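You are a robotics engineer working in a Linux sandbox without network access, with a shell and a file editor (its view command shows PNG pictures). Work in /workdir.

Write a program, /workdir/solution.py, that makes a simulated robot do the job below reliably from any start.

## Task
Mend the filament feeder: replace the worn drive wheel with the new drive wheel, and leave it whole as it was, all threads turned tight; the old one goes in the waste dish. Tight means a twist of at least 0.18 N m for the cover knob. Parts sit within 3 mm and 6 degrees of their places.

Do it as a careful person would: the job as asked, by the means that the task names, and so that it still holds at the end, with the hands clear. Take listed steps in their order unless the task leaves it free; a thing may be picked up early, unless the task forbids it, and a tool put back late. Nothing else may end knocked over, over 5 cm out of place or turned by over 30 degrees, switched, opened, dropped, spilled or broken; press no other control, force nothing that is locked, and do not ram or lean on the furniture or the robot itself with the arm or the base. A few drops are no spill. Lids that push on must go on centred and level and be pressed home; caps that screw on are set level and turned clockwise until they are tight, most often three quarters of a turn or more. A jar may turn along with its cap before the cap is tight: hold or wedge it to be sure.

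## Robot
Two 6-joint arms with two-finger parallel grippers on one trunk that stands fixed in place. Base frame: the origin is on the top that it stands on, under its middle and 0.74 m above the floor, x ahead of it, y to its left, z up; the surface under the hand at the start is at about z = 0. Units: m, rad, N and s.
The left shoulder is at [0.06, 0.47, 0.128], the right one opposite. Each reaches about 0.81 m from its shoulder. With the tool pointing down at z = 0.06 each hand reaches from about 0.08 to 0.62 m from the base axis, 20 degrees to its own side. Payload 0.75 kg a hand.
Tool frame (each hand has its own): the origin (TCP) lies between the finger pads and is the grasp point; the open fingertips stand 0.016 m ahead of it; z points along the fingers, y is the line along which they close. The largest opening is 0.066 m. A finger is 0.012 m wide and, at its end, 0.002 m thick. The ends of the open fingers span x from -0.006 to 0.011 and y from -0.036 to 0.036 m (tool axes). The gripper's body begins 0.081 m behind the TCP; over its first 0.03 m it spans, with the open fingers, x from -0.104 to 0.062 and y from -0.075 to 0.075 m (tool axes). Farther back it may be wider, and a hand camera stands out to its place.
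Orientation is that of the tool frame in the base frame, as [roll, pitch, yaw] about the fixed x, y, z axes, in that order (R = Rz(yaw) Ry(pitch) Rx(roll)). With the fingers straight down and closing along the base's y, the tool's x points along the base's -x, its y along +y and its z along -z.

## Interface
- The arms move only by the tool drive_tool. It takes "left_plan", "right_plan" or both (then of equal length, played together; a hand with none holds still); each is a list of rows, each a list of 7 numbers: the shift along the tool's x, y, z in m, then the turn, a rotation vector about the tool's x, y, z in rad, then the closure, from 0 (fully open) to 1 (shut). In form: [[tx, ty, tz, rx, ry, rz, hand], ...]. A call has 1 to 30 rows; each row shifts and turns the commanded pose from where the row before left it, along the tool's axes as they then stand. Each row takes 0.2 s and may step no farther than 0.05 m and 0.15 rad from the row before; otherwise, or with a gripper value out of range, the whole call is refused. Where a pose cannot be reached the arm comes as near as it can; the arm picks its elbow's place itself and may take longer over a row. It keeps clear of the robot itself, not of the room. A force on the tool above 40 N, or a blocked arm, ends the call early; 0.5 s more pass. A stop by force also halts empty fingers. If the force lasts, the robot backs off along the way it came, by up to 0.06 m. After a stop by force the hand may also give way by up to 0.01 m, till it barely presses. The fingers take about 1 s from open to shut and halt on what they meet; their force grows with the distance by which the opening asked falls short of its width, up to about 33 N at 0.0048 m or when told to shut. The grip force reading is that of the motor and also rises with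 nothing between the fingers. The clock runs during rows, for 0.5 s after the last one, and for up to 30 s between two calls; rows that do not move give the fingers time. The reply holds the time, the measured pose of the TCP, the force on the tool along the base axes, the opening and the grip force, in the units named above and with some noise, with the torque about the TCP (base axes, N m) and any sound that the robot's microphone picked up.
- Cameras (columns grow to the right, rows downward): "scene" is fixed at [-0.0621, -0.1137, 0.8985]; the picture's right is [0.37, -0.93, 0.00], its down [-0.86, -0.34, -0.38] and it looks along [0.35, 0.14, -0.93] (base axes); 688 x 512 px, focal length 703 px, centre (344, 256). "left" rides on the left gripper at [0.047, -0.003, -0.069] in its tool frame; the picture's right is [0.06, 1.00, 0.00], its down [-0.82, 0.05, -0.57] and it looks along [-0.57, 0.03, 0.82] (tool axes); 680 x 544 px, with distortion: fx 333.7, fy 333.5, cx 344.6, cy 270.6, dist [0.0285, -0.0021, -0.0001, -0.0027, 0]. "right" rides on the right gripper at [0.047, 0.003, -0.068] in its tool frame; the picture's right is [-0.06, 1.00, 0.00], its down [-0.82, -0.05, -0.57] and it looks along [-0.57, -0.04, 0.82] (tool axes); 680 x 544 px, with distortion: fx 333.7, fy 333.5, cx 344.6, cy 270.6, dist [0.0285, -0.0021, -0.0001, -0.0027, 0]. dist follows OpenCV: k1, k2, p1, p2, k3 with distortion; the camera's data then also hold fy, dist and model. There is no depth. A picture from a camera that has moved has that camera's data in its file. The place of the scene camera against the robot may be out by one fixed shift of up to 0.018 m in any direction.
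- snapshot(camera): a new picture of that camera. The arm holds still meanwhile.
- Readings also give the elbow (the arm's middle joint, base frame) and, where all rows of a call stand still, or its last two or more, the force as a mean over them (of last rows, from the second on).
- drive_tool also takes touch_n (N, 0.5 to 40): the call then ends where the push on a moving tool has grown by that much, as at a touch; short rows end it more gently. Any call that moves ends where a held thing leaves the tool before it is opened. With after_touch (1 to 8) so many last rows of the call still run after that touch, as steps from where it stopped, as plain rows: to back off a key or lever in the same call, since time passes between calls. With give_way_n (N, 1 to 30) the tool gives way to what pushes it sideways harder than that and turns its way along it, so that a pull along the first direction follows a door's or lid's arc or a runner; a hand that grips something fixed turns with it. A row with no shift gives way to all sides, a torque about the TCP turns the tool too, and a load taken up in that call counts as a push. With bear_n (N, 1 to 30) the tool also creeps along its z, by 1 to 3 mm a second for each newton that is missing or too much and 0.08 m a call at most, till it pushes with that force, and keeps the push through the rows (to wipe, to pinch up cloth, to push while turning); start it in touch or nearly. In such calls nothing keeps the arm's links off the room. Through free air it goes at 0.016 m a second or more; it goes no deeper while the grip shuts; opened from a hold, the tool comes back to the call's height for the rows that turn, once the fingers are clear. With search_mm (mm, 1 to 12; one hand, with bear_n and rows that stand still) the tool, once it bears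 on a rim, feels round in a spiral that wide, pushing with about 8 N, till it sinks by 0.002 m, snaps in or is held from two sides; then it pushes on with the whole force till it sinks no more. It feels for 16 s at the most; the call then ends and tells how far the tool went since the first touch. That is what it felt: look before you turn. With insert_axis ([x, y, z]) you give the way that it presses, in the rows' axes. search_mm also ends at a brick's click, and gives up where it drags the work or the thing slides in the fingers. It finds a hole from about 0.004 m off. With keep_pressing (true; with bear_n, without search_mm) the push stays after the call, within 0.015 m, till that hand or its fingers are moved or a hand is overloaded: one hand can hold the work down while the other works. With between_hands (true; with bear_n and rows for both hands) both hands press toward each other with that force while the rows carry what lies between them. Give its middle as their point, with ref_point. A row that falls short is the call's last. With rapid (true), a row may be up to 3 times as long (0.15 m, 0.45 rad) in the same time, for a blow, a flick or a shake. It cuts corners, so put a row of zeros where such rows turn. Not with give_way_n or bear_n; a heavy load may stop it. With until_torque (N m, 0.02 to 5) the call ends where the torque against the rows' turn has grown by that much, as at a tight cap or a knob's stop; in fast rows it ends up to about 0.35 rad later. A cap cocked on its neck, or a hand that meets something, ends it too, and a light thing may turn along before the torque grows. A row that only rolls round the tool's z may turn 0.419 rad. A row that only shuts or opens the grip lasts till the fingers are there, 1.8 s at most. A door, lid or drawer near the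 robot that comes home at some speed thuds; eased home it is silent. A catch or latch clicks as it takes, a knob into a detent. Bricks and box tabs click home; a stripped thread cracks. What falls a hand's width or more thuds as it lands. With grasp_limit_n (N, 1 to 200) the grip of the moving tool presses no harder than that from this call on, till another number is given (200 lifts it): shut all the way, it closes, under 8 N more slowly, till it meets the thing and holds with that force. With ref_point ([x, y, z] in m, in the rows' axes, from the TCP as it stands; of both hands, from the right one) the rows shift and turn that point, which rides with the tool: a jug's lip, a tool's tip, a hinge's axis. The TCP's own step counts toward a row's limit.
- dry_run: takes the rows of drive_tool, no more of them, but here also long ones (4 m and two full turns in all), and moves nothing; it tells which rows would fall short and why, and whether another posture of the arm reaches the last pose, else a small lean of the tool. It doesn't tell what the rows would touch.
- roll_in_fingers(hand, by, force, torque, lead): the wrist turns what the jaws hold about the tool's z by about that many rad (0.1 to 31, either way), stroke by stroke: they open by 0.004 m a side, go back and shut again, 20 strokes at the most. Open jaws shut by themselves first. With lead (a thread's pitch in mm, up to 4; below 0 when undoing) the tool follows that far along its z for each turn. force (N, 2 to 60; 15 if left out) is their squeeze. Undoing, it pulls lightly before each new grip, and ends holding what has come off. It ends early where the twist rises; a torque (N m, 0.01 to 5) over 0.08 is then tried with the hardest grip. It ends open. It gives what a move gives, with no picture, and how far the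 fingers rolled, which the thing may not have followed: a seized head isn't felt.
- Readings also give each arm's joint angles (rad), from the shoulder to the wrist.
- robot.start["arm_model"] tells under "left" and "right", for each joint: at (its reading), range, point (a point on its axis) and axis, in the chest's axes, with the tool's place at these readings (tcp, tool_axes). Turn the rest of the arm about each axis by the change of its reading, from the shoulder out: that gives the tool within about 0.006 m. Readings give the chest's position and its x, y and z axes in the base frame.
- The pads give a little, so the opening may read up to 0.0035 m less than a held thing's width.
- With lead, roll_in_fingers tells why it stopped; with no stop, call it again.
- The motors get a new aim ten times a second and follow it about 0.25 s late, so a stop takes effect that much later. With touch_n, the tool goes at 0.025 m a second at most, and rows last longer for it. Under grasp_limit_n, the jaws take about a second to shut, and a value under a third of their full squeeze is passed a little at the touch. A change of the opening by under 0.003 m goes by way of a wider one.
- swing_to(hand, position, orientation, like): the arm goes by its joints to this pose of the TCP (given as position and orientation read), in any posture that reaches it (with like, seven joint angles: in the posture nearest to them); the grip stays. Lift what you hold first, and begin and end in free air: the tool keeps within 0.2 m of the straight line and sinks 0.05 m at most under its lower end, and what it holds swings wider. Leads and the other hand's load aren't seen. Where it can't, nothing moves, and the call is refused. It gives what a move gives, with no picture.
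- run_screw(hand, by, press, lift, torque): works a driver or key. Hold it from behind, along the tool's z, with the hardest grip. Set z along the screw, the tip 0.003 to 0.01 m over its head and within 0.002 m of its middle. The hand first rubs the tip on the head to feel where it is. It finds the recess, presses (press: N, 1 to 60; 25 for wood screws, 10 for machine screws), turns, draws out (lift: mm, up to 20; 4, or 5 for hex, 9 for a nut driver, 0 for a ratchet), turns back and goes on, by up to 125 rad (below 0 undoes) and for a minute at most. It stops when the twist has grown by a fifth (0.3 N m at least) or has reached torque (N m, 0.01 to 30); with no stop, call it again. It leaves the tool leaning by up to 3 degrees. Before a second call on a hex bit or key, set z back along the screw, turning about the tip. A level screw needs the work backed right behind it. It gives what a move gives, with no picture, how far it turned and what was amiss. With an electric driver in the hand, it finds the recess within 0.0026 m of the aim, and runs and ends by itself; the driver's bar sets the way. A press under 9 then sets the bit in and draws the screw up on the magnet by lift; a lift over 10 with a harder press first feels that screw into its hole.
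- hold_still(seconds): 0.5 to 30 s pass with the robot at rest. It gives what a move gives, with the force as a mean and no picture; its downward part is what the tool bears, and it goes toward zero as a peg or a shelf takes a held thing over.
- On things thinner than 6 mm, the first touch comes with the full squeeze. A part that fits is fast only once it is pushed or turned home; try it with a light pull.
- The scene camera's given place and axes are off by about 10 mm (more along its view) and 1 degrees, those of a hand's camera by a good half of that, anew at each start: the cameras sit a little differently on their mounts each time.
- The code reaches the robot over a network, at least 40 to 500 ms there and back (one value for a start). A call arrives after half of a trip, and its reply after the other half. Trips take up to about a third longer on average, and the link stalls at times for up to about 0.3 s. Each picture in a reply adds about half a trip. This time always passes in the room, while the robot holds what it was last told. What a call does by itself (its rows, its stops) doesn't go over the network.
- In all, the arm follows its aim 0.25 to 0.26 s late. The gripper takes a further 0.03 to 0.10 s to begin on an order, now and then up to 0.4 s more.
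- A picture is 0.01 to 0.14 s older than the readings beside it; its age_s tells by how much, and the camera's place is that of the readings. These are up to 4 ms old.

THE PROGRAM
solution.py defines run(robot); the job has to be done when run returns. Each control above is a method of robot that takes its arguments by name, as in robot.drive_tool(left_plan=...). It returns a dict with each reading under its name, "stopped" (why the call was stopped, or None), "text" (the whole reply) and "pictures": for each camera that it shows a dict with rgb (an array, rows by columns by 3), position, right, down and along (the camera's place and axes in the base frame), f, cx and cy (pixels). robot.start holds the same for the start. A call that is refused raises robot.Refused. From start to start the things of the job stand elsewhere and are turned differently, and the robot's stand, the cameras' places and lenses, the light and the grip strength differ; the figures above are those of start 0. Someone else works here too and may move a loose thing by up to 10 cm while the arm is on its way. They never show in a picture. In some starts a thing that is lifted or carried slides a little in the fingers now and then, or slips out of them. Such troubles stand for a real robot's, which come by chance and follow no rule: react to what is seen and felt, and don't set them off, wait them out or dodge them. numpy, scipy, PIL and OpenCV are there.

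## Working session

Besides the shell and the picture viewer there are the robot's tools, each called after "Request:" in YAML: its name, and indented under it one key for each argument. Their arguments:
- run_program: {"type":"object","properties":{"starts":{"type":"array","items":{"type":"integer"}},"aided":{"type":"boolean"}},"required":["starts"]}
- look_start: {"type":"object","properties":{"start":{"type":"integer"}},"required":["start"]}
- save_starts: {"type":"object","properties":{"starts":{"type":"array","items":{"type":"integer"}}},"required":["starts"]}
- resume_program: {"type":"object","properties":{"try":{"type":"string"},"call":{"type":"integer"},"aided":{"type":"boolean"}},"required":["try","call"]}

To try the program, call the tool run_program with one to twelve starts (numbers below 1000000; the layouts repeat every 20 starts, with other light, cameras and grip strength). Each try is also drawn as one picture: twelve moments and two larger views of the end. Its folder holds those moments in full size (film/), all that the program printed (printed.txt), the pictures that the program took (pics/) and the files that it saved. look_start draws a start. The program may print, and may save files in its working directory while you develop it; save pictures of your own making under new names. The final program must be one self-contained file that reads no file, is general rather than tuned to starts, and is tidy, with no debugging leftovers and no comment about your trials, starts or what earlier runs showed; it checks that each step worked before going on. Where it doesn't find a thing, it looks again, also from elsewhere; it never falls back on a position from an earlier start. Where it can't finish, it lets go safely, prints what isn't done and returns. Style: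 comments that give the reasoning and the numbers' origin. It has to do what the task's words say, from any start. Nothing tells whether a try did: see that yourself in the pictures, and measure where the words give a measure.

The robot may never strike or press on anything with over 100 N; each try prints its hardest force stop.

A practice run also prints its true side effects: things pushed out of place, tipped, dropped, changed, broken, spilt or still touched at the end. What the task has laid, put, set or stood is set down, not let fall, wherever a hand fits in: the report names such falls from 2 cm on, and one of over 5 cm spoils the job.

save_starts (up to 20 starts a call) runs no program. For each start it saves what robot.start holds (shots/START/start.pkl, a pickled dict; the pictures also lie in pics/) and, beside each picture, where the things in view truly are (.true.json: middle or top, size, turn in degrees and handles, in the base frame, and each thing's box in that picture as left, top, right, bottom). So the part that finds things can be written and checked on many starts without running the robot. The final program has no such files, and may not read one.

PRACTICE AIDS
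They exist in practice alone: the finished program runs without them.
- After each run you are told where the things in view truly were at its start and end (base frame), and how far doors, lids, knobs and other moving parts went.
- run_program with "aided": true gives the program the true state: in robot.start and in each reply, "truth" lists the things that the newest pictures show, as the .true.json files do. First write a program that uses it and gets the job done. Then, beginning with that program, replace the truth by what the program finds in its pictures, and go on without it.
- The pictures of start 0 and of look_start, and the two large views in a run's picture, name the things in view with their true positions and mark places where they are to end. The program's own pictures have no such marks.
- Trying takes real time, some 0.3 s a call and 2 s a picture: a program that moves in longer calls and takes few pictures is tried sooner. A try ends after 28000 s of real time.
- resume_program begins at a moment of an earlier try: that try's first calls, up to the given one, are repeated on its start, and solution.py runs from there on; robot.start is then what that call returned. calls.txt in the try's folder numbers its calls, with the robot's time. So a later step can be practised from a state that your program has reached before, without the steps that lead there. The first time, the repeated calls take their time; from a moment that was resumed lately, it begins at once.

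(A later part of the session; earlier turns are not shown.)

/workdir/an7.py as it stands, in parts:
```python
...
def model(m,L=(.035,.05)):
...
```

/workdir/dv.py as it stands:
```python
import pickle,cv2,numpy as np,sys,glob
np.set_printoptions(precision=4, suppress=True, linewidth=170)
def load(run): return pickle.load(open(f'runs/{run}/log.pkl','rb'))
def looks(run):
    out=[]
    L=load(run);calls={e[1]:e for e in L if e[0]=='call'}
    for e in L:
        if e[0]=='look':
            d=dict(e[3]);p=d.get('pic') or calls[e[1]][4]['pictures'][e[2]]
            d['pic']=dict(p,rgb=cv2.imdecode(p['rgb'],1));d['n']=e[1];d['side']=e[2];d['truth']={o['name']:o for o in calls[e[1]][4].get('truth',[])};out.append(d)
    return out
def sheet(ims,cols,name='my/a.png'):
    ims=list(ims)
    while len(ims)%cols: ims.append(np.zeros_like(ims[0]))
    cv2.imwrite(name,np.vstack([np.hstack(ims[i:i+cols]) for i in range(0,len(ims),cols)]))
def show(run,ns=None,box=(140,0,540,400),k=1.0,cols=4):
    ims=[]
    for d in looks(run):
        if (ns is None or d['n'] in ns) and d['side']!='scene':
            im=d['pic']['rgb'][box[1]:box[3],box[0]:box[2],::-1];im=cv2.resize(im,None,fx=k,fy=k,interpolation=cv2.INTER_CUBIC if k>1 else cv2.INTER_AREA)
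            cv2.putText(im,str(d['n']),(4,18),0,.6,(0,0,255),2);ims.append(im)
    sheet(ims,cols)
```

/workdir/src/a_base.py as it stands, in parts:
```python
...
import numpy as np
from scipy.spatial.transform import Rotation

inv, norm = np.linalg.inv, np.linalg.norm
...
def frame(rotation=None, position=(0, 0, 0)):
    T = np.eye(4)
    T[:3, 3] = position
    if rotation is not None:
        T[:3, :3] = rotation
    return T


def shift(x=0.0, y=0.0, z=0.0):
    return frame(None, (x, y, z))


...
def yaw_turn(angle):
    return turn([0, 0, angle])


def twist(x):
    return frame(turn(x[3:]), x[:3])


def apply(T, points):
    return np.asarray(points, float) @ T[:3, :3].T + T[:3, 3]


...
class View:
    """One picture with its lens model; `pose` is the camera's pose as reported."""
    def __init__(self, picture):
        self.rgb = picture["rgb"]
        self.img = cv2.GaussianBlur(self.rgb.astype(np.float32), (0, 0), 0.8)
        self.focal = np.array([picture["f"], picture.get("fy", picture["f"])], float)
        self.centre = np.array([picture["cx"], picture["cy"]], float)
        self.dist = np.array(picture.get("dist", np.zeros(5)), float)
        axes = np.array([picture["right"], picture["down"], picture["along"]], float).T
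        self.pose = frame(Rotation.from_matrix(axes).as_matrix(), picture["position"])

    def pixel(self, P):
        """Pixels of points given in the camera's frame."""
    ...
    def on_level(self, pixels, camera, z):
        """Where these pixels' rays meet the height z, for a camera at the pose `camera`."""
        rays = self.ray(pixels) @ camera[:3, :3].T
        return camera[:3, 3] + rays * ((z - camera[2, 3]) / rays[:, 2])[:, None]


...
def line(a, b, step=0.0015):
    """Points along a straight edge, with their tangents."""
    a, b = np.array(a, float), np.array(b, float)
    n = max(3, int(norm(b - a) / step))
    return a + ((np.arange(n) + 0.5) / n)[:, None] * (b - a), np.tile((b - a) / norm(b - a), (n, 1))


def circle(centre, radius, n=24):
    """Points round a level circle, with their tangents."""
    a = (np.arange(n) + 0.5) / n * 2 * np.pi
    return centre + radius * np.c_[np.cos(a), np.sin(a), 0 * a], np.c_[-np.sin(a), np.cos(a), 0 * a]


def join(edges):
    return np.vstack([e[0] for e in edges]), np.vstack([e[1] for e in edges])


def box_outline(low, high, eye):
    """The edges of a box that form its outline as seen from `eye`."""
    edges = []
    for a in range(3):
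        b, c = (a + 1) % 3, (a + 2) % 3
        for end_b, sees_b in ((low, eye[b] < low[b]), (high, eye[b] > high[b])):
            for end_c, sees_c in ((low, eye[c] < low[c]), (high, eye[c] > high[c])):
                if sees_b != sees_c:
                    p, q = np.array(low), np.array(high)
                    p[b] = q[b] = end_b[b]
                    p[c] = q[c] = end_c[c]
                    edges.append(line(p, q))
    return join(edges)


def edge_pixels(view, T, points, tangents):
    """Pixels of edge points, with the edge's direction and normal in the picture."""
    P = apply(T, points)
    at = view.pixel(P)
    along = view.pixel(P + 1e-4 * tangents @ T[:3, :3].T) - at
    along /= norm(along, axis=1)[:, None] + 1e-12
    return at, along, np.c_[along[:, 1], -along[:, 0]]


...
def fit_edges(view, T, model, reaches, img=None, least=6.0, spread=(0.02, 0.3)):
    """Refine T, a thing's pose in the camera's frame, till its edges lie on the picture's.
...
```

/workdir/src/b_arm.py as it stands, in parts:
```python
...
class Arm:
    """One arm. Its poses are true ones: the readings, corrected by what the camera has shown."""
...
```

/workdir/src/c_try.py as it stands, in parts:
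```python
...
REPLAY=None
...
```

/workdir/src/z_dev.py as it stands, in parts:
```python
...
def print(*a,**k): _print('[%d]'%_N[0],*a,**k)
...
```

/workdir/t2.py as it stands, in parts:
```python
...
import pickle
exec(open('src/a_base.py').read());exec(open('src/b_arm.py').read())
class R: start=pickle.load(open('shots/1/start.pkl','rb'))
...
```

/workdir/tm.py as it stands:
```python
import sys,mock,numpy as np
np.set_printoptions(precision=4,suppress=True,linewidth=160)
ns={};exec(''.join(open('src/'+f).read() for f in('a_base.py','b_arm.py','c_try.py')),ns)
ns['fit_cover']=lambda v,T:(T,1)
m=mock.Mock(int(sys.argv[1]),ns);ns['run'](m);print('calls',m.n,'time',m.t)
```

View /workdir/my/b.png

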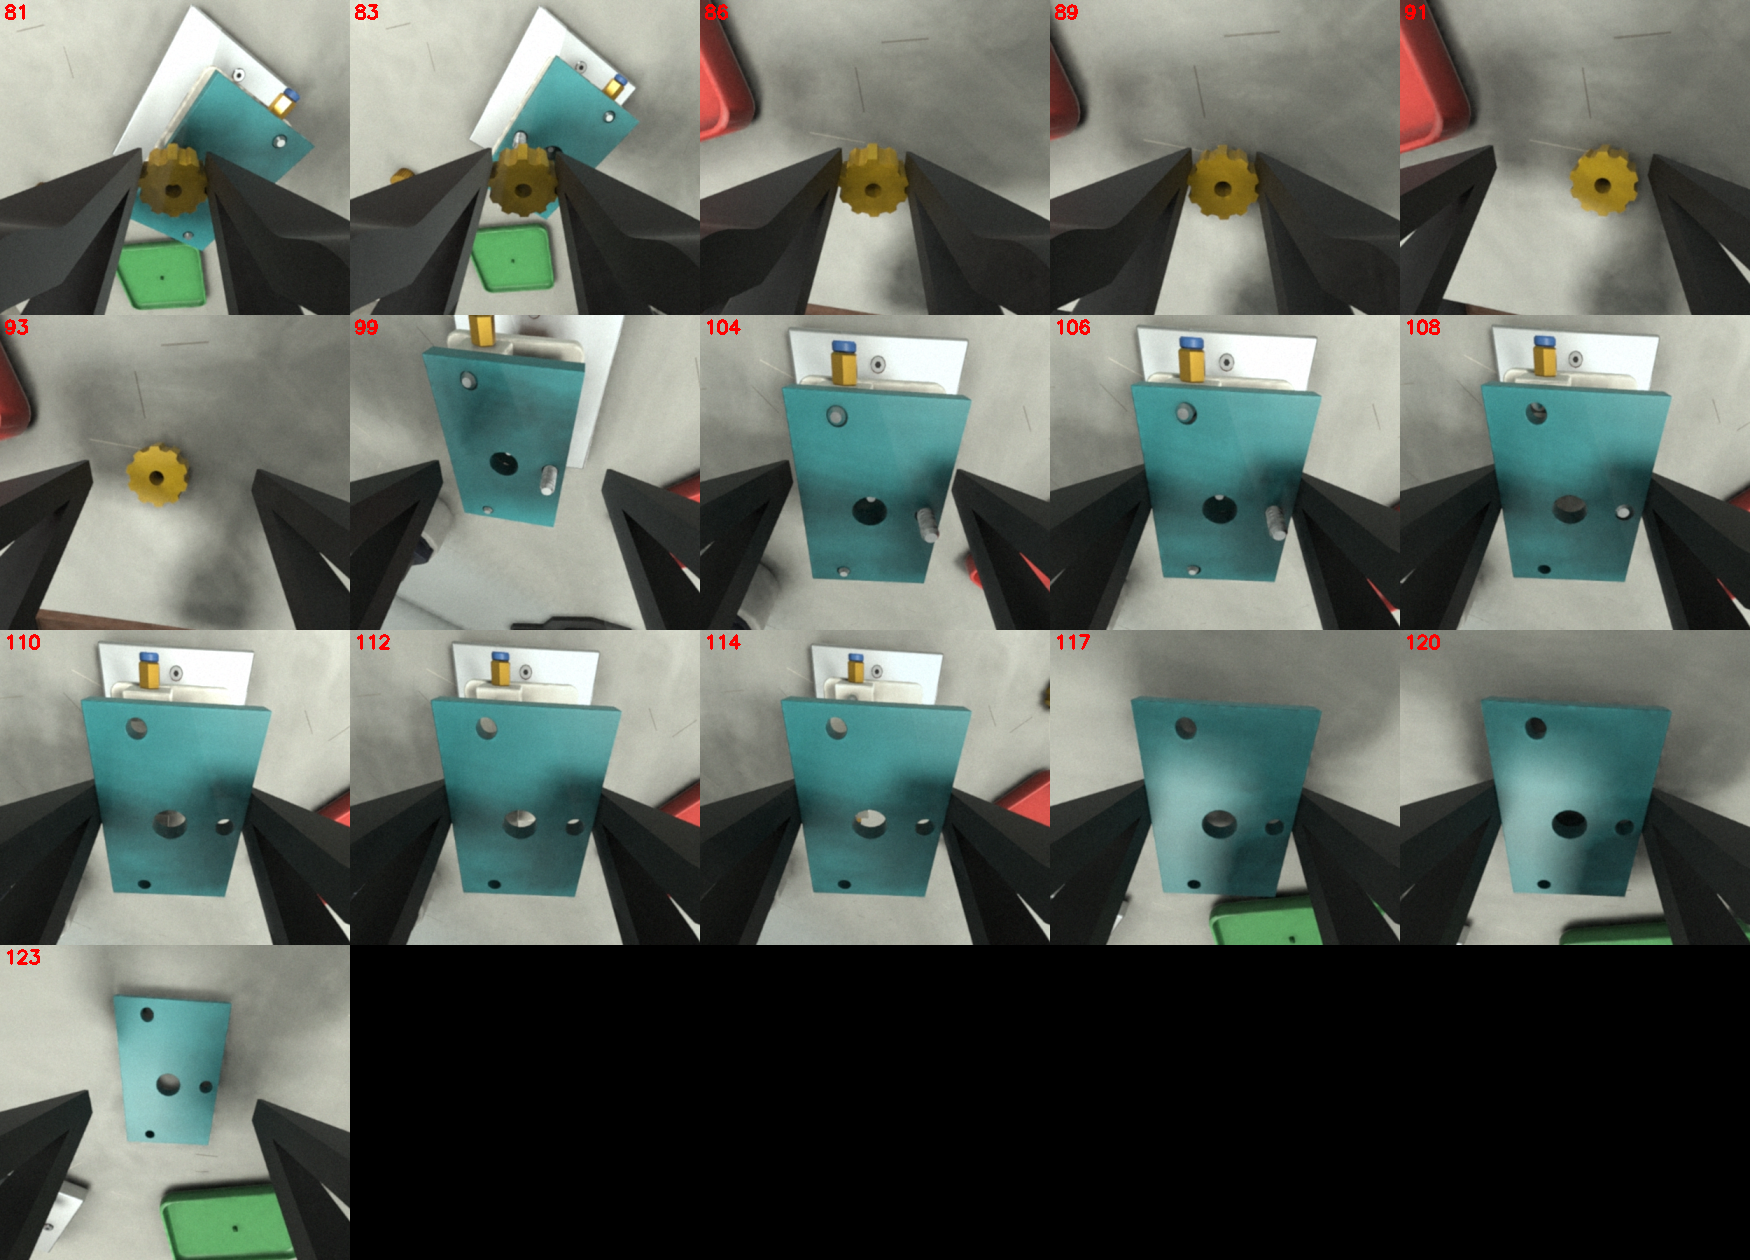

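View /workdir/my/a.png

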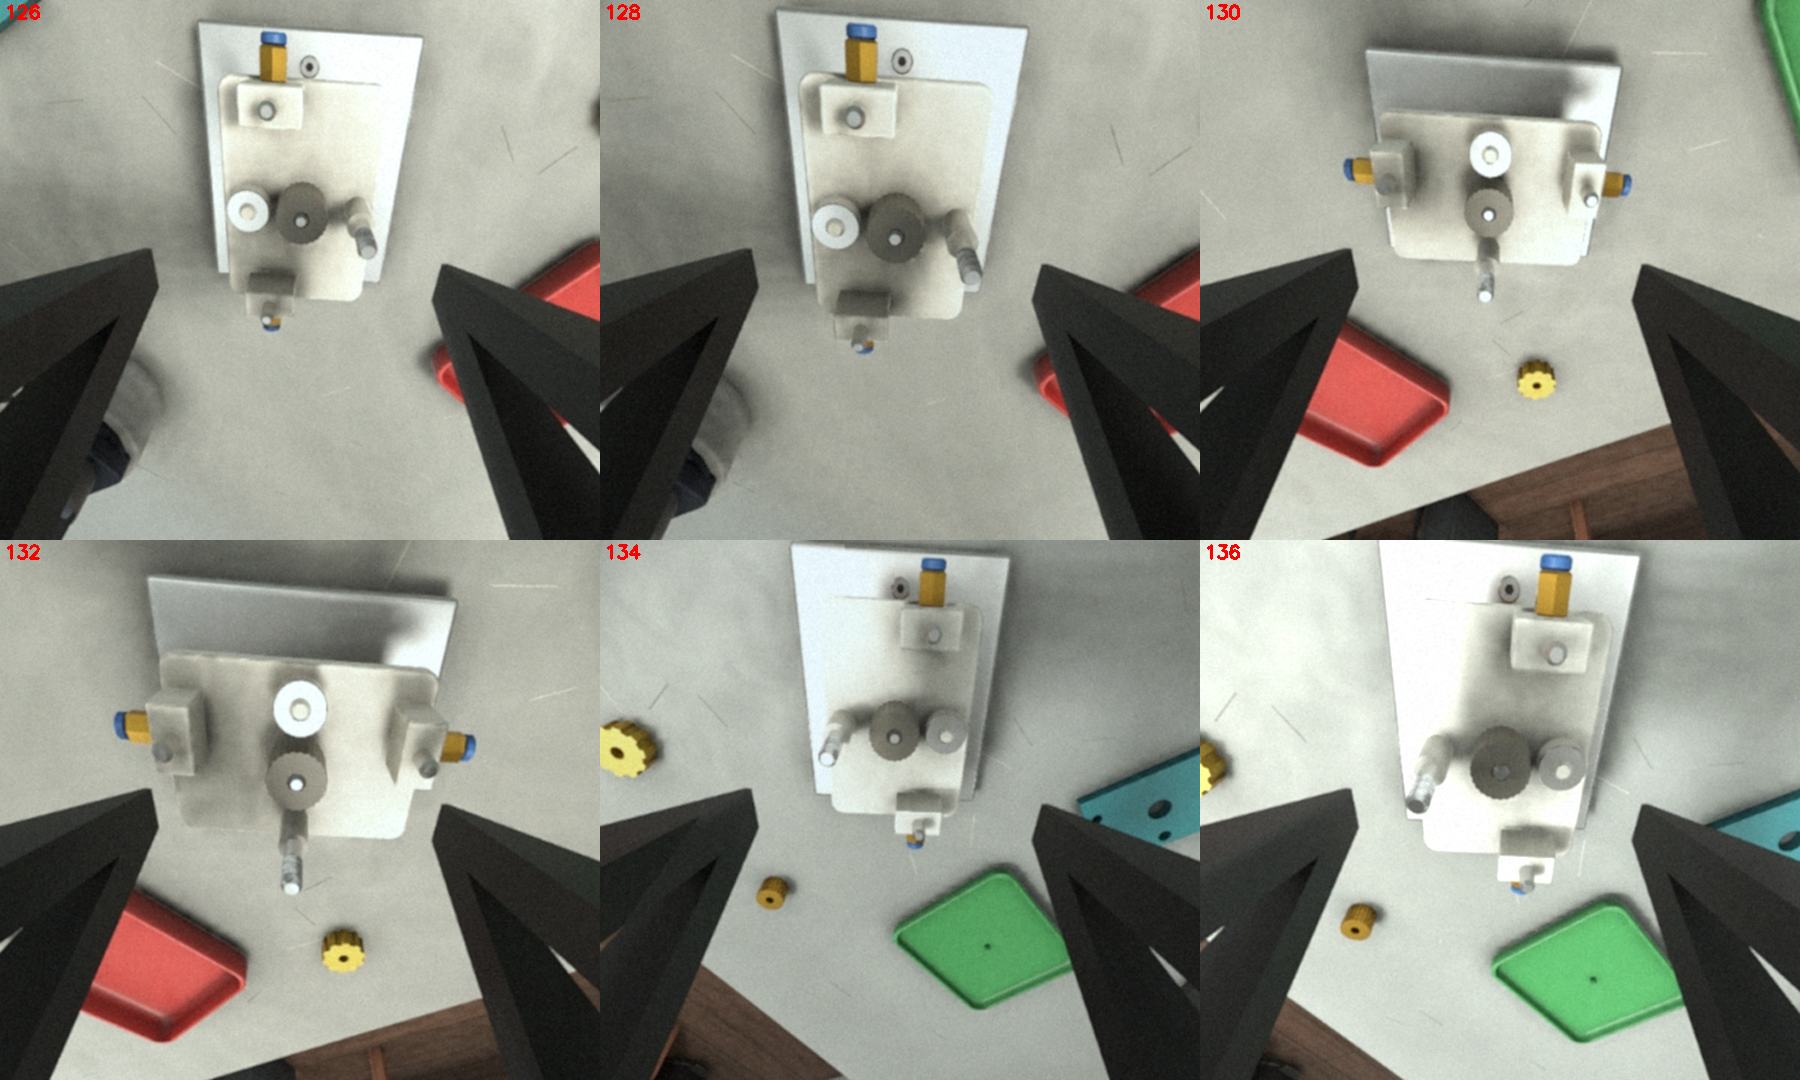

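```bash
cd /workdir
python3 -c "
from dv import *
show('011_start0',[128,132],box=(170,0,490,330),k=3,cols=2)
import shutil;shutil.copy('my/a.png','my/b.png')
show('011_start0',[130,136],box=(190,0,510,330),k=3,cols=2)
"
```

```text
(no output)
```

View /workdir/my/b.png

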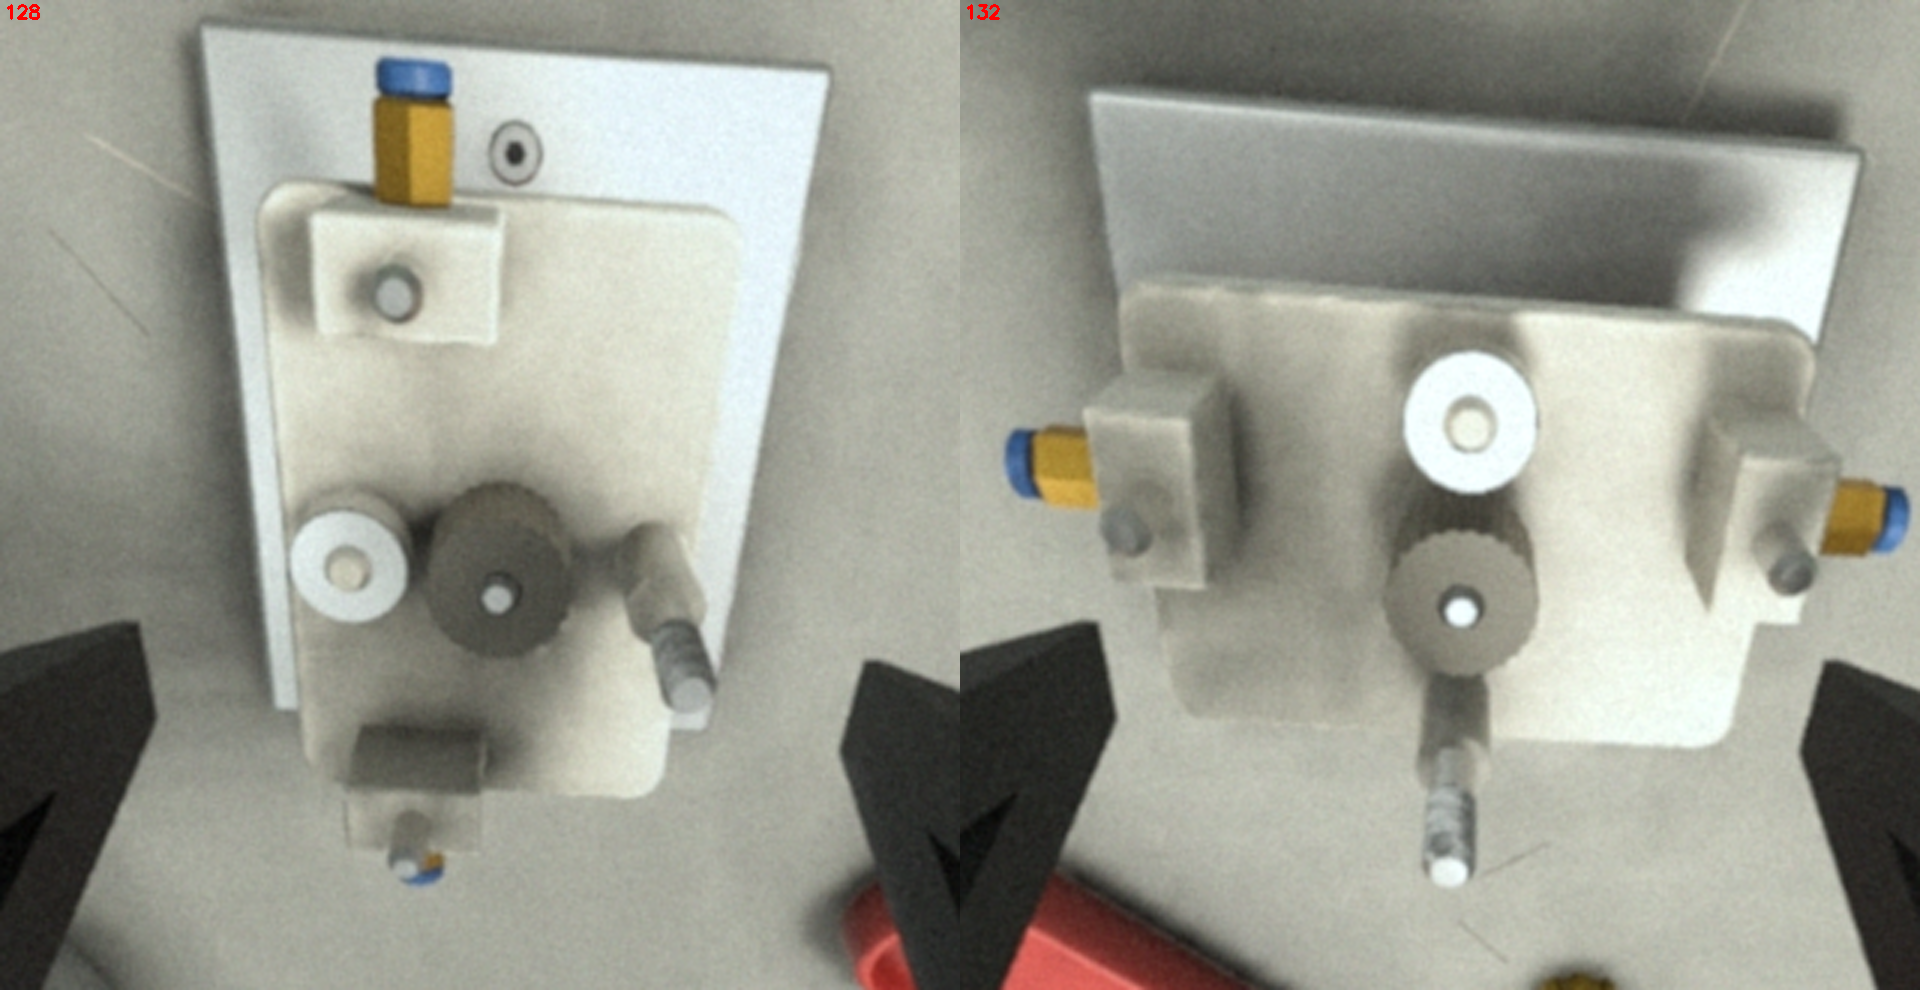

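View /workdir/my/a.png

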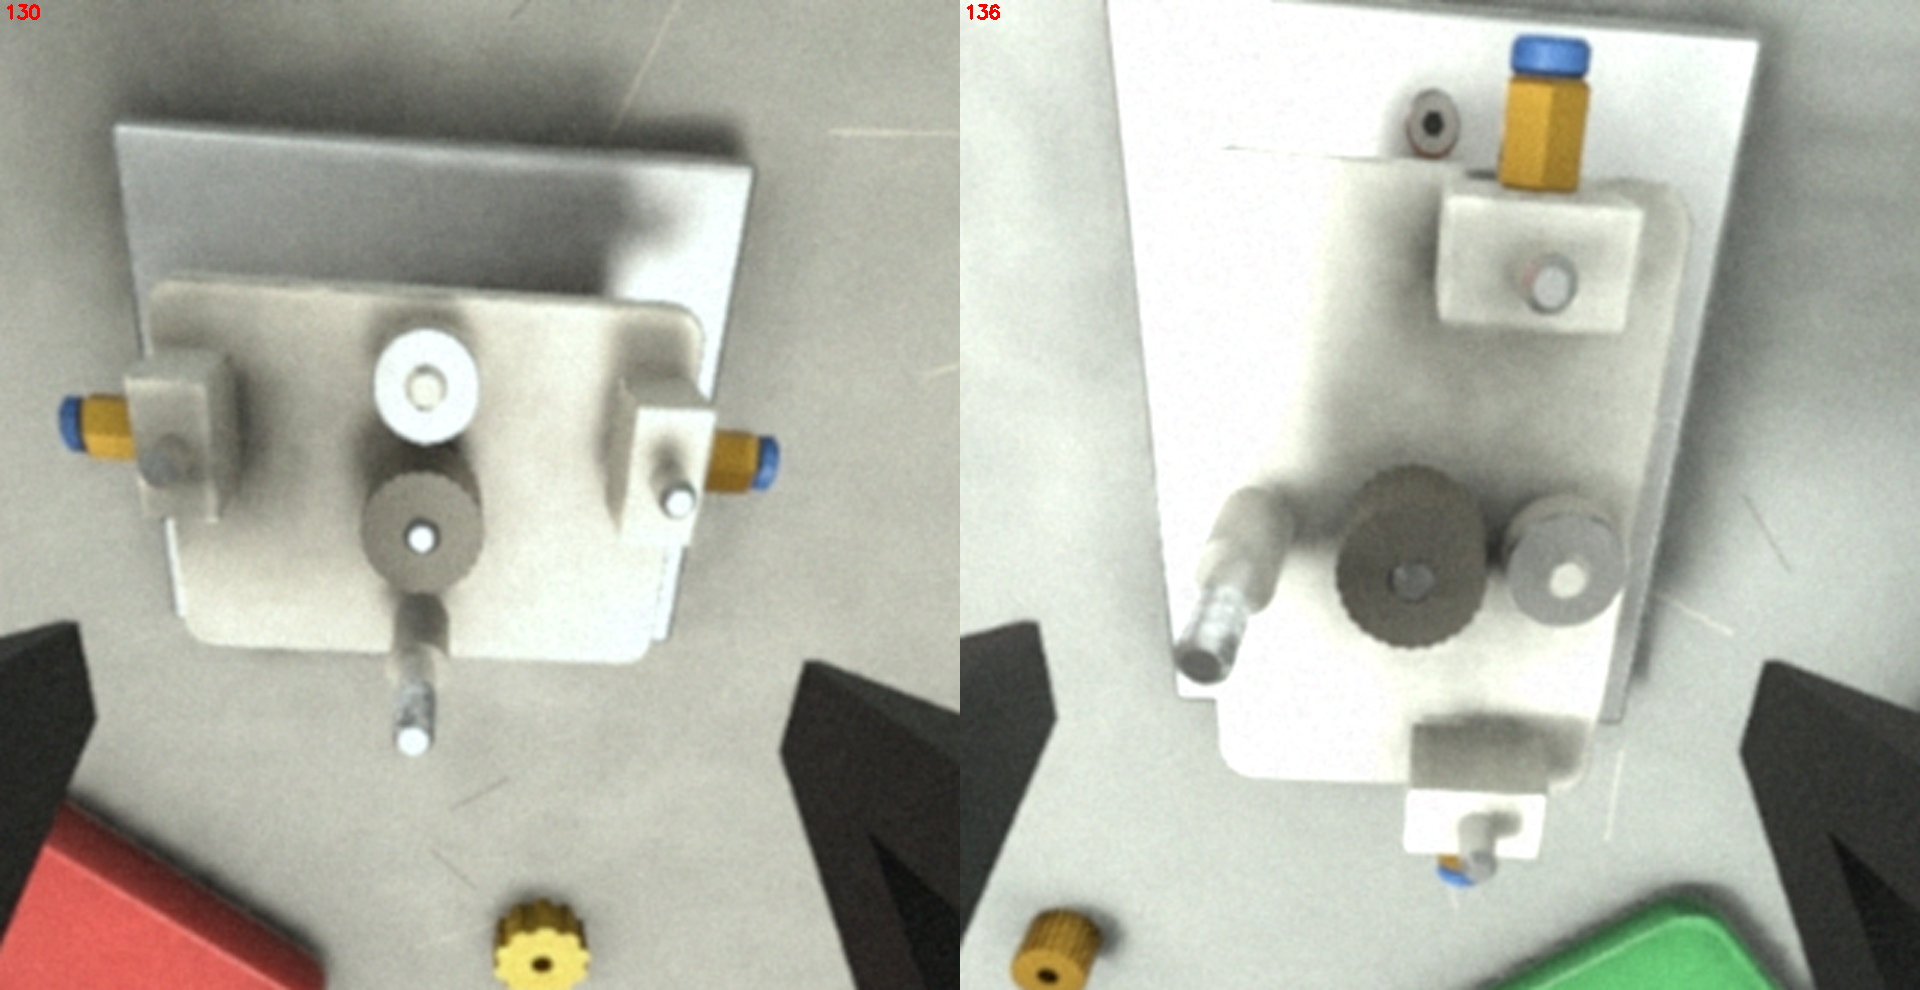

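```bash
cd /workdir; cat > t3.py <<'E'
from dv import *
from scipy.optimize import least_squares
exec(open('src/a_base.py').read())
D={d['n']:d for d in looks('011_start0')}
obs={128:(170,0,dict(p11=(203,28),p10=(829,72),p01=(276,707),p00=(706,729),shaft=(498,597),stud=(688,694),pin1=(396,296),pin0=(404,866),axle=(347,568),idler=(350,565),screw1=(515,153),
 b1oh=(311,218),b1ol=(501,229),b1il=(494,342),b1ih=(318,331),b0ih=(344,790),b0il=(485,796),b0ol=(480,850),b0oh=(349,846),wheel=(498,585))),
132:(170,960,dict(p01=(1090,93),p11=(1862,153),p10=(1799,622),shaft=(1461,612),stud=(1448,871),pin0=(1123,534),pin1=(1791,573),axle=(1469,429),idler=(1470,422),b0oh=(1086,408),b0ih=(1190,417),b0il=(1204,588),b0ol=(1114,580),b1ih=(1741,457),b1oh=(1840,462),wheel=(1461,602))),
130:(190,0,dict(p01=(116,127),p11=(752,168),p10=(667,638),p00=(180,615),shaft=(421,539),stud=(412,741),pin1=(678,501),pin0=(162,466),axle=(425,391),idler=(426,386),b0oh=(126,376),b0ih=(207,381),b0il=(217,520),b1ih=(635,406),b1oh=(715,410),b1ol=(688,545),wheel=(422,533))),
136:(190,960,dict(p01=(1759,42),p10=(1179,696),p11=(1623,720),shaft=(1412,582),stud=(1203,662),pin0=(1552,286),pin1=(1479,865),axle=(1567,579),idler=(1564,568),screw0=(1433,123),b0ol=(1441,196),b0oh=(1642,209),b0ih=(1624,333),b0il=(1437,318),b1il=(1408,791),b1ih=(1545,795),b1oh=(1537,857),b1ol=(1404,851),wheel=(1411,577)))}
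names=sorted({k for o in obs.values() for k in o[2]})
known=dict(p11=(55,45,4),p10=(55,-45,4),p01=(-55,45,4),p00=(-55,-45,4),shaft=(0,0,77.5),stud=(0,-20.5,99),pin1=(33.6,10.8,88),pin0=(-33.6,10.8,88))
F=frame(yaw_turn(np.radians(59.7)),[.2072,.059,0])
V={n:View(D[n]['pic']) for n in obs};T0={n:inv(D[n]['pose']@D[n]['mount'])@F for n in obs}
P0=np.array([known.get(k,(0,0,70)) for k in names],float)
def res(x):
    P=x[24:].reshape(-1,3);r=[]
    for i,(n,(x0,off,o)) in enumerate(obs.items()):
        T=T0[n]@twist(x[6*i:6*i+6]/1000)
        for k,(u,v) in o.items(): r+=list(V[n].pixel(apply(T,P[names.index(k)]/1000))-[x0+(u-off+.5)/3-.5,(v+.5)/3-.5])
    for k in known:
        d=P[names.index(k)]-known[k]
        r+=list(d*([3,3,.01] if k[0]=='p' and k[1]!='i' else [3,3,.01] if k=='shaft' else [.3,.3,3] if k=='stud' else [.3,.3,.01]))
    r+=[(P[names.index(k)][2]-P[names.index('p11')][2])*3 for k in('p10','p01','p00')]
    r+=[(P[names.index(k)][2]-P[names.index('p11')][2])*3 for k in('screw0','screw1')]
    return np.array(r)
s=least_squares(res,np.r_[np.zeros(24),P0.ravel()]);print(np.std(s.fun));print(s.x[:24].reshape(4,6))
for k,p in zip(names,s.x[24:].reshape(-1,3)):print(k,p.round(1))
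T={n:T0[n]@twist(s.x[6*i:6*i+6]/1000) for i,n in enumerate(obs)}
def bp(n,u,v,z):
    x0,off,_=obs[n];return (V[n].on_level([[x0+(u-off+.5)/3-.5,(v+.5)/3-.5]],inv(T[n]),z/1000)[0]*1000).round(1)
for z in(56,58,60):
    print('deck',z,bp(128,600,203,z),bp(128,560,795,z),bp(128,272,400,z),bp(128,720,400,z),bp(132,1600,310,z),bp(132,1600,743,z),bp(132,1160,620,z),bp(132,1745,660,z))
for z in(66,68,70):
    print('fit',z,bp(132,1006,462,z),bp(132,1036,465,z),bp(132,1908,518,z),bp(132,1880,518,z),bp(128,376,150,z),bp(128,453,150,z),bp(128,377,75,z),bp(128,452,78,z),bp(132,1060,427,z),bp(132,1065,506,z))
print('idler',bp(132,1404,422,72),bp(132,1536,422,72),'wheel',bp(132,1386,600,75),bp(132,1537,600,75),'post',bp(132,1420,770,78),bp(132,1490,772,78),'stud',bp(132,1424,840,94),bp(132,1475,842,94),'pin',bp(128,372,290,85),bp(128,422,292,85))
E
python3 t3.py
```

```text
1.9349050460760866
[[ -1.6245  -0.2179  -3.5175  14.5655  -7.7248  11.553 ]
 [  1.0442   4.4797  -5.7396  87.6787 -35.9167  58.233 ]
 [ -1.9516   1.005   -6.28    38.559    0.5002  22.2251]
 [ -2.8074   0.2176  -5.1989  20.9121  26.9836  18.2668]]
axle [ 0.3 20.5 69.8]
b0ih [-30.   22.2  75.2]
b0il [-30.8   2.3  75.9]
b0oh [-41.2  22.2  74.3]
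b0ol [-41.6   2.4  75.2]
b1ih [29.8 21.  77. ]
b1il [29.8  2.2 77.4]
b1oh [40.2 21.  78. ]
b1ol [40.2  1.9 77.7]
idler [ 0.1 20.5 67.3]
p00 [-55.4 -45.   12.3]
p01 [-55.3  45.3  12.2]
p10 [ 56.1 -44.2  11.7]
p11 [54.8 43.5 12.2]
pin0 [-35.7  13.1  85.2]
pin1 [35.2 12.  86.6]
screw0 [-44.    0.3  12.2]
screw1 [43.3 -0.  12.2]
shaft [-0.2  0.5 75.2]
stud [ -0.5 -20.3  99. ]
wheel [-0.1  0.6 72.9]
deck 56 [41.2 -9.6 56. ] [-43.8 -11.1  56. ] [17.2 30.9 56. ] [ 20.2 -27.5  56. ] [15.2 29.8 56. ] [ 20.6 -33.   56. ] [-45.7 -13.4  56. ] [ 40.6 -17.   56. ]
deck 58 [41.4 -9.4 58. ] [-42.4 -10.9  58. ] [17.8 30.5 58. ] [ 20.7 -27.1  58. ] [15.1 30.2 58. ] [ 20.4 -31.5  58. ] [-44.9 -12.3  58. ] [ 40.1 -15.8  58. ]
deck 60 [41.5 -9.3 60. ] [-41.  -10.7  60. ] [18.3 30.1 60. ] [ 21.1 -26.6  60. ] [15.  30.7 60. ] [ 20.1 -30.1  60. ] [-44.1 -11.1  60. ] [ 39.6 -14.6  60. ]
fit 66 [-56.1  13.3  66. ] [-52.6  13.1  66. ] [54.1  9.6 66. ] [50.8  9.5 66. ] [45.4 15.4 66. ] [45.9  7.3 66. ] [51.7 15.  66. ] [51.9  7.4 66. ] [-48.4  17.8  66. ] [-50.4   8.   66. ]
fit 68 [-55.1  14.1  68. ] [-51.6  13.9  68. ] [53.3 10.5 68. ] [50.  10.4 68. ] [45.5 15.2 68. ] [46.   7.2 68. ] [51.7 14.8 68. ] [51.9  7.3 68. ] [-47.5  18.5  68. ] [-49.5   8.9  68. ]
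fit 70 [-54.1  14.9  70. ] [-50.6  14.7  70. ] [52.5 11.3 70. ] [49.3 11.2 70. ] [45.7 15.  70. ] [46.1  7.1 70. ] [51.7 14.6 70. ] [51.9  7.3 70. ] [-46.5  19.2  70. ] [-48.5   9.8  70. ]
idler [-6.7 21.7 72. ] [ 8.  22.1 72. ] wheel [-9.5  1.3 75. ] [ 9.   1.9 75. ] post [ -5.8 -22.6  78. ] [  3.7 -22.5  78. ] stud [ -3.8 -21.   94. ] [  2.5 -21.1  94. ] pin [35.3 14.3 85. ] [35.4  9.5 85. ]
```

```bash
cd /workdir; cat >> t3.py <<'E'
i=0
for n,(x0,off,o) in obs.items():
    print(n,[(k,s.fun[i+2*j:i+2*j+2].round(1).tolist()) for j,k in enumerate(o) if np.abs(s.fun[i+2*j:i+2*j+2]).max()>1.5]);i+=2*len(o)
E
python3 t3.py | tail -4
```

```text
128 [('p11', [2.3, 1.4]), ('p10', [-2.2, -2.6]), ('b0ih', [-0.6, -1.5])]
132 [('p01', [1.6, -0.3]), ('p11', [4.6, -9.4]), ('p10', [-11.8, 13.8]), ('stud', [0.1, -2.2]), ('b0oh', [0.4, 2.0]), ('b0il', [1.9, 0.8]), ('b0ol', [2.8, 1.3])]
130 [('p11', [-1.6, 2.2]), ('p10', [1.5, -3.3]), ('p00', [1.7, -0.2]), ('pin0', [-1.8, 0.2]), ('b0oh', [-0.5, -1.5])]
136 [('p10', [4.3, 0.2]), ('p11', [-3.2, -1.3])]
```

```bash
cd /workdir; sed -i 's/p10=(1799,622)/b1ol=(1799,622)/' t3.py; python3 t3.py
```

```text
0.3665728657800171
[[-1.5724 -0.5125 -1.5512 -0.4812  4.5249  9.4955]
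 [-1.95    0.9325 -1.2333  7.4567  0.954  10.7588]
 [-2.0854  0.7966 -2.4874  5.6387 -0.1034 10.5502]
 [-3.3498  0.0416 -1.5496  9.242   5.6954 10.7446]]
axle [ 0.2 19.3 70.6]
b0ih [-28.8  20.3  77.3]
b0il [-29.2   1.3  76.9]
b0oh [-39.4  20.2  76.5]
b0ol [-39.5   1.2  76. ]
b1ih [28.9 19.9 76.9]
b1il [29.1  1.4 77.4]
b1oh [39.2 20.  77.4]
b1ol [39.4  1.3 77.1]
idler [ 0.  19.3 68.1]
p00 [-55.  -44.9  10.2]
p01 [-55.   44.9  10.2]
p10 [ 55.1 -45.1  10.1]
p11 [54.9 45.  10.2]
pin0 [-33.9  11.3  87.1]
pin1 [34.2 10.9 86.3]
screw0 [-43.1  -0.   10.2]
screw1 [43.1  0.2 10.2]
shaft [-0.   0.  75.9]
stud [  0.  -20.5  99. ]
wheel [ 0.2  0.  73.2]
deck 56 [ 40.6 -10.   56. ] [-42.7 -11.5  56. ] [16.8 30.1 56. ] [ 20.  -27.6  56. ] [14.6 29.6 56. ] [ 22.1 -29.   56. ] [-41.5 -12.9  56. ] [ 41.  -13.9  56. ]
deck 58 [40.8 -9.8 58. ] [-41.3 -11.3  58. ] [17.2 29.7 58. ] [ 20.4 -27.2  58. ] [14.4 29.9 58. ] [ 21.8 -27.8  58. ] [-40.8 -11.9  58. ] [ 40.4 -12.9  58. ]
deck 60 [40.9 -9.7 60. ] [-40.  -11.1  60. ] [17.7 29.3 60. ] [ 20.9 -26.8  60. ] [14.1 30.2 60. ] [ 21.4 -26.6  60. ] [-40.2 -11.   60. ] [ 39.8 -12.   60. ]
fit 66 [-53.3  10.7  66. ] [-50.   10.6  66. ] [53.4 10.8 66. ] [50.1 10.6 66. ] [44.6 14.7 66. ] [45.1  6.6 66. ] [50.8 14.3 66. ] [51.   6.8 66. ] [-46.4  15.1  66. ] [-47.6   6.   66. ]
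fit 68 [-52.4  11.4  68. ] [-49.1  11.3  68. ] [52.5 11.5 68. ] [49.2 11.3 68. ] [44.7 14.4 68. ] [45.2  6.5 68. ] [50.8 14.1 68. ] [51.   6.6 68. ] [-45.6  15.7  68. ] [-46.8   6.7  68. ]
fit 70 [-51.6  12.   70. ] [-48.3  11.9  70. ] [51.6 12.1 70. ] [48.4 11.9 70. ] [44.8 14.2 70. ] [45.2  6.4 70. ] [50.8 13.9 70. ] [51.   6.5 70. ] [-44.8  16.3  70. ] [-46.    7.4  70. ]
idler [-7.  19.9 72. ] [ 7.2 20.8 72. ] wheel [-8.7  0.5 75. ] [ 9.   1.6 75. ] post [ -4.1 -21.1  78. ] [  4.8 -20.9  78. ] stud [ -2.8 -20.2  94. ] [  3.  -20.1  94. ] pin [34.3 13.3 85. ] [34.4  8.5 85. ]
128 []
132 []
130 []
136 []
```

```bash
cd /workdir; python3 - <<'E'
s=open('src/a_base.py').read()
s=s.replace("from scipy.spatial.transform import Rotation\n","from scipy.spatial import ConvexHull\nfrom scipy.spatial.transform import Rotation\n")
i=s.index("def circle(centre");j=s.index("def join(edges)")
s=s[:i]+s[j:]
i=s.index("def box_outline(");j=s.index("def edge_pixels(")
s=s[:i]+'''class Solid:
    """A convex body, given by its corners in millimetres, with points strung along its edges."""

    def __init__(self, *corners, step=0.0012):
        self.corners = np.vstack(corners) / 1000
        hull = ConvexHull(self.corners)
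        self.planes = np.unique(hull.equations.round(7), axis=0)
        edges, faces = [], []
        for i, (triangle, neighbours) in enumerate(zip(hull.simplices, hull.neighbors)):
            for k, j in enumerate(neighbours):
                if i < j and hull.equations[i, :3] @ hull.equations[j, :3] < 0.9999:
                    edges.append(line(*self.corners[np.delete(triangle, k)], step))
                    faces += [hull.equations[[i, j], :3]] * len(edges[-1][0])
        self.points, self.tangents = join(edges)
        self.faces = np.array(faces)
        self.sharp = (self.faces[:, 0] * self.faces[:, 1]).sum(1) < 0.6

    def edges(self, eye):
        """Its outline, and the sharp edges that face the eye."""
        facing = np.einsum("nkj,nj->nk", self.faces, eye - self.points) > 0
        drawn = (facing[:, 0] != facing[:, 1]) | (facing[:, 0] & self.sharp)
        return self.points[drawn], self.tangents[drawn]

    def hides(self, points, eye):
        """Which points have this body between them and the eye."""
        out = points @ self.planes[:, :3].T + self.planes[:, 3] + 0.0001
        gain = self.planes[:, :3] @ eye + self.planes[:, 3] + 0.0001 - out
        cross = -out / np.where(gain == 0, 1e-12, gain)
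        return np.where(gain < 0, cross, 0).max(1).clip(0) < np.where(gain >= 0, cross, 1).min(1)


def outline(solids):
    """The edge model of a thing made of these solids: a function of the eye's place."""
    def edges(eye):
        points, tangents = join([solid.edges(eye) for solid in solids])
        seen = ~np.any([solid.hides(points, eye) for solid in solids], axis=0)
        return points[seen], tangents[seen]
    return edges


def ring(x, y, z, radius, n=None):
    """The corners of a level polygon; with n left out, enough of them to pass for a circle."""
    n = n or int(10 + 2.5 * radius)
    a = np.arange(n) / n * 2 * np.pi
    return np.c_[x + radius * np.cos(a), y + radius * np.sin(a), np.full(n, z)]


def block(xs, ys, zs):
    return Solid([(x, y, z) for x in xs for y in ys for z in zs])


def cylinder(x, y, zs, radius):
    return Solid(*[ring(x, y, z, radius) for z in zs])


'''+s[j:]
s=s.replace("n = max(3, int(norm(b - a) / step))","n = max(1, round(norm(b - a) / step))")
s=s.replace('''        self.pose = frame(Rotation.from_matrix(axes).as_matrix(), picture["position"])
''','''        self.pose = frame(Rotation.from_matrix(axes).as_matrix(), picture["position"])
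        self.clear = np.ones(self.rgb.shape[:2], np.float32)    # 0 where something is in the way
''')
open('src/a_base.py','w').write(s)
E
cat > cal.py <<'E'
from dv import *
from scipy.optimize import least_squares
exec(open('src/a_base.py').read())
P0=dict(px=55,py=45,pz=10.2,dx=40.5,dy0=-27,dy1=30,dz0=54,dz1=60,dr=5,bx0=29,bx1=39.4,by0=1.2,by1=20.2,bz=77.6,
 pinx=34,piny=10.8,pinr=2.4,pinz=85.5,pint=87.5,pintr=1.6,fy=10.8,fz=66.8,hexr=4.6,hexx=49.6,colr=3.85,colx=53,
 idy=19.3,idr=7.4,idz0=62,idz1=69,axr=2.5,axz=71.5,sy=-20.5,postr=4.5,studr=3,studz=97.5,studt=99.5,studtr=2,shr=2.4,shz=75,sht=77,shtr=1.6,scx=43,scr=4,
 wr=8.9,wz0=60,wz1=74.5,cx=40,cy0=-27,cy1=25,cz=85.8,chr=6,cpr=3,csr=3.5)
def build(p,state):
    g=type('P',(),p);S={}
    S['plate']=block((-g.px,g.px),(-g.py,g.py),(0,g.pz))
    S['deck']=Solid(*[ring(x*(g.dx-g.dr),y,z,g.dr,16) for x in(-1,1) for y in(g.dy0+g.dr,g.dy1-g.dr) for z in(g.dz0,g.dz1)])
    peg=lambda x,y,z0,z1,z2,r,r2:Solid(ring(x,y,z0,r,16),ring(x,y,z1,r,16),ring(x,y,z2,r2,16))
    for e in(-1,1):
        S['block%d'%e]=block((e*g.bx0,e*g.bx1),(g.by0,g.by1),(g.dz1,g.bz))
        S['pin%d'%e]=peg(e*g.pinx,g.piny,g.bz,g.pinz,g.pint,g.pinr,g.pintr)
        S['hex%d'%e]=Solid(*[ring(g.fz,g.fy,e*x,g.hexr,6)[:,::-1] for x in(g.bx1,g.hexx)])
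        S['col%d'%e]=Solid(*[ring(g.fz,g.fy,e*x,g.colr,18)[:,::-1] for x in(g.hexx,g.colx)])
        S['screw%d'%e]=Solid(ring(e*g.scx,0,g.pz-1,g.scr,16),ring(e*g.scx,0,g.pz+.01,g.scr,16))
    S['idler']=Solid(ring(0,g.idy,g.idz0,g.idr,28),ring(0,g.idy,g.idz1,g.idr,28))
    S['axle']=Solid(ring(0,g.idy,g.idz1,g.axr,16),ring(0,g.idy,g.axz,g.axr,16))
    S['post']=Solid(ring(0,g.sy,g.dz1,g.postr,20),ring(0,g.sy,g.bz,g.postr,20))
    S['stud']=peg(0,g.sy,g.bz,g.studz,g.studt,g.studr,g.studtr)
    S['shaft']=peg(0,0,g.dz1,g.shz,g.sht,g.shr,g.shtr)
    if 'w' in state:S['wheel']=Solid(ring(0,0,g.wz0,g.wr,32),ring(0,0,g.wz1,g.wr,32))
    if 'c' in state:
        S['cover']=block((-g.cx,g.cx),(g.cy0,g.cy1),(g.bz,g.cz))
        for k,(x,y,r) in enumerate(((0,0,g.chr),(g.pinx,g.piny,g.cpr),(-g.pinx,g.piny,g.cpr),(0,g.sy,g.csr))):S['hole%d'%k]=Solid(ring(x,y,g.cz-1,r,20),ring(x,y,g.cz+.01,r,20))
    return S
def draw(v,T,model,k=3,box=(150,0,530,380)):
    im=cv2.resize(v.rgb[box[1]:box[3],box[0]:box[2],::-1],None,fx=k,fy=k,interpolation=cv2.INTER_CUBIC).copy()
    for p in v.pixel(apply(T,model(inv(T)[:3,3])[0])):
        cv2.circle(im,tuple(np.round(((p-box[:2]+.5)*k-.5)*16).astype(int)),16,(0,0,255),-1,cv2.LINE_AA,4)
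    return im
if __name__=='__main__':
    D={d['n']:d for d in looks('011_start0')};ims=[]
    F=frame(yaw_turn(np.radians(59.7+.6)),[.2072,.059,0])@shift(-.002,0,-.002)
    for n,st in((128,'w'),(132,'w'),(136,'w'),(104,'wc')):
        v=View(D[n]['pic']);m=outline(list(build(P0,st).values()))
        T,sh=fit_edges(v,inv(D[n]['pose']@D[n]['mount'])@F,m,(10,6,4,3,2));print(n,sh);ims.append(draw(v,T,m,2.4))
    sheet(ims,2)
E
time python3 cal.py
```

```text
128 0.6799046862589356
132 0.6655791190864601
136 0.5885668276972624
104 0.525062656641604
real	0m1.904s
user	0m1.800s
sys	0m0.172s
```

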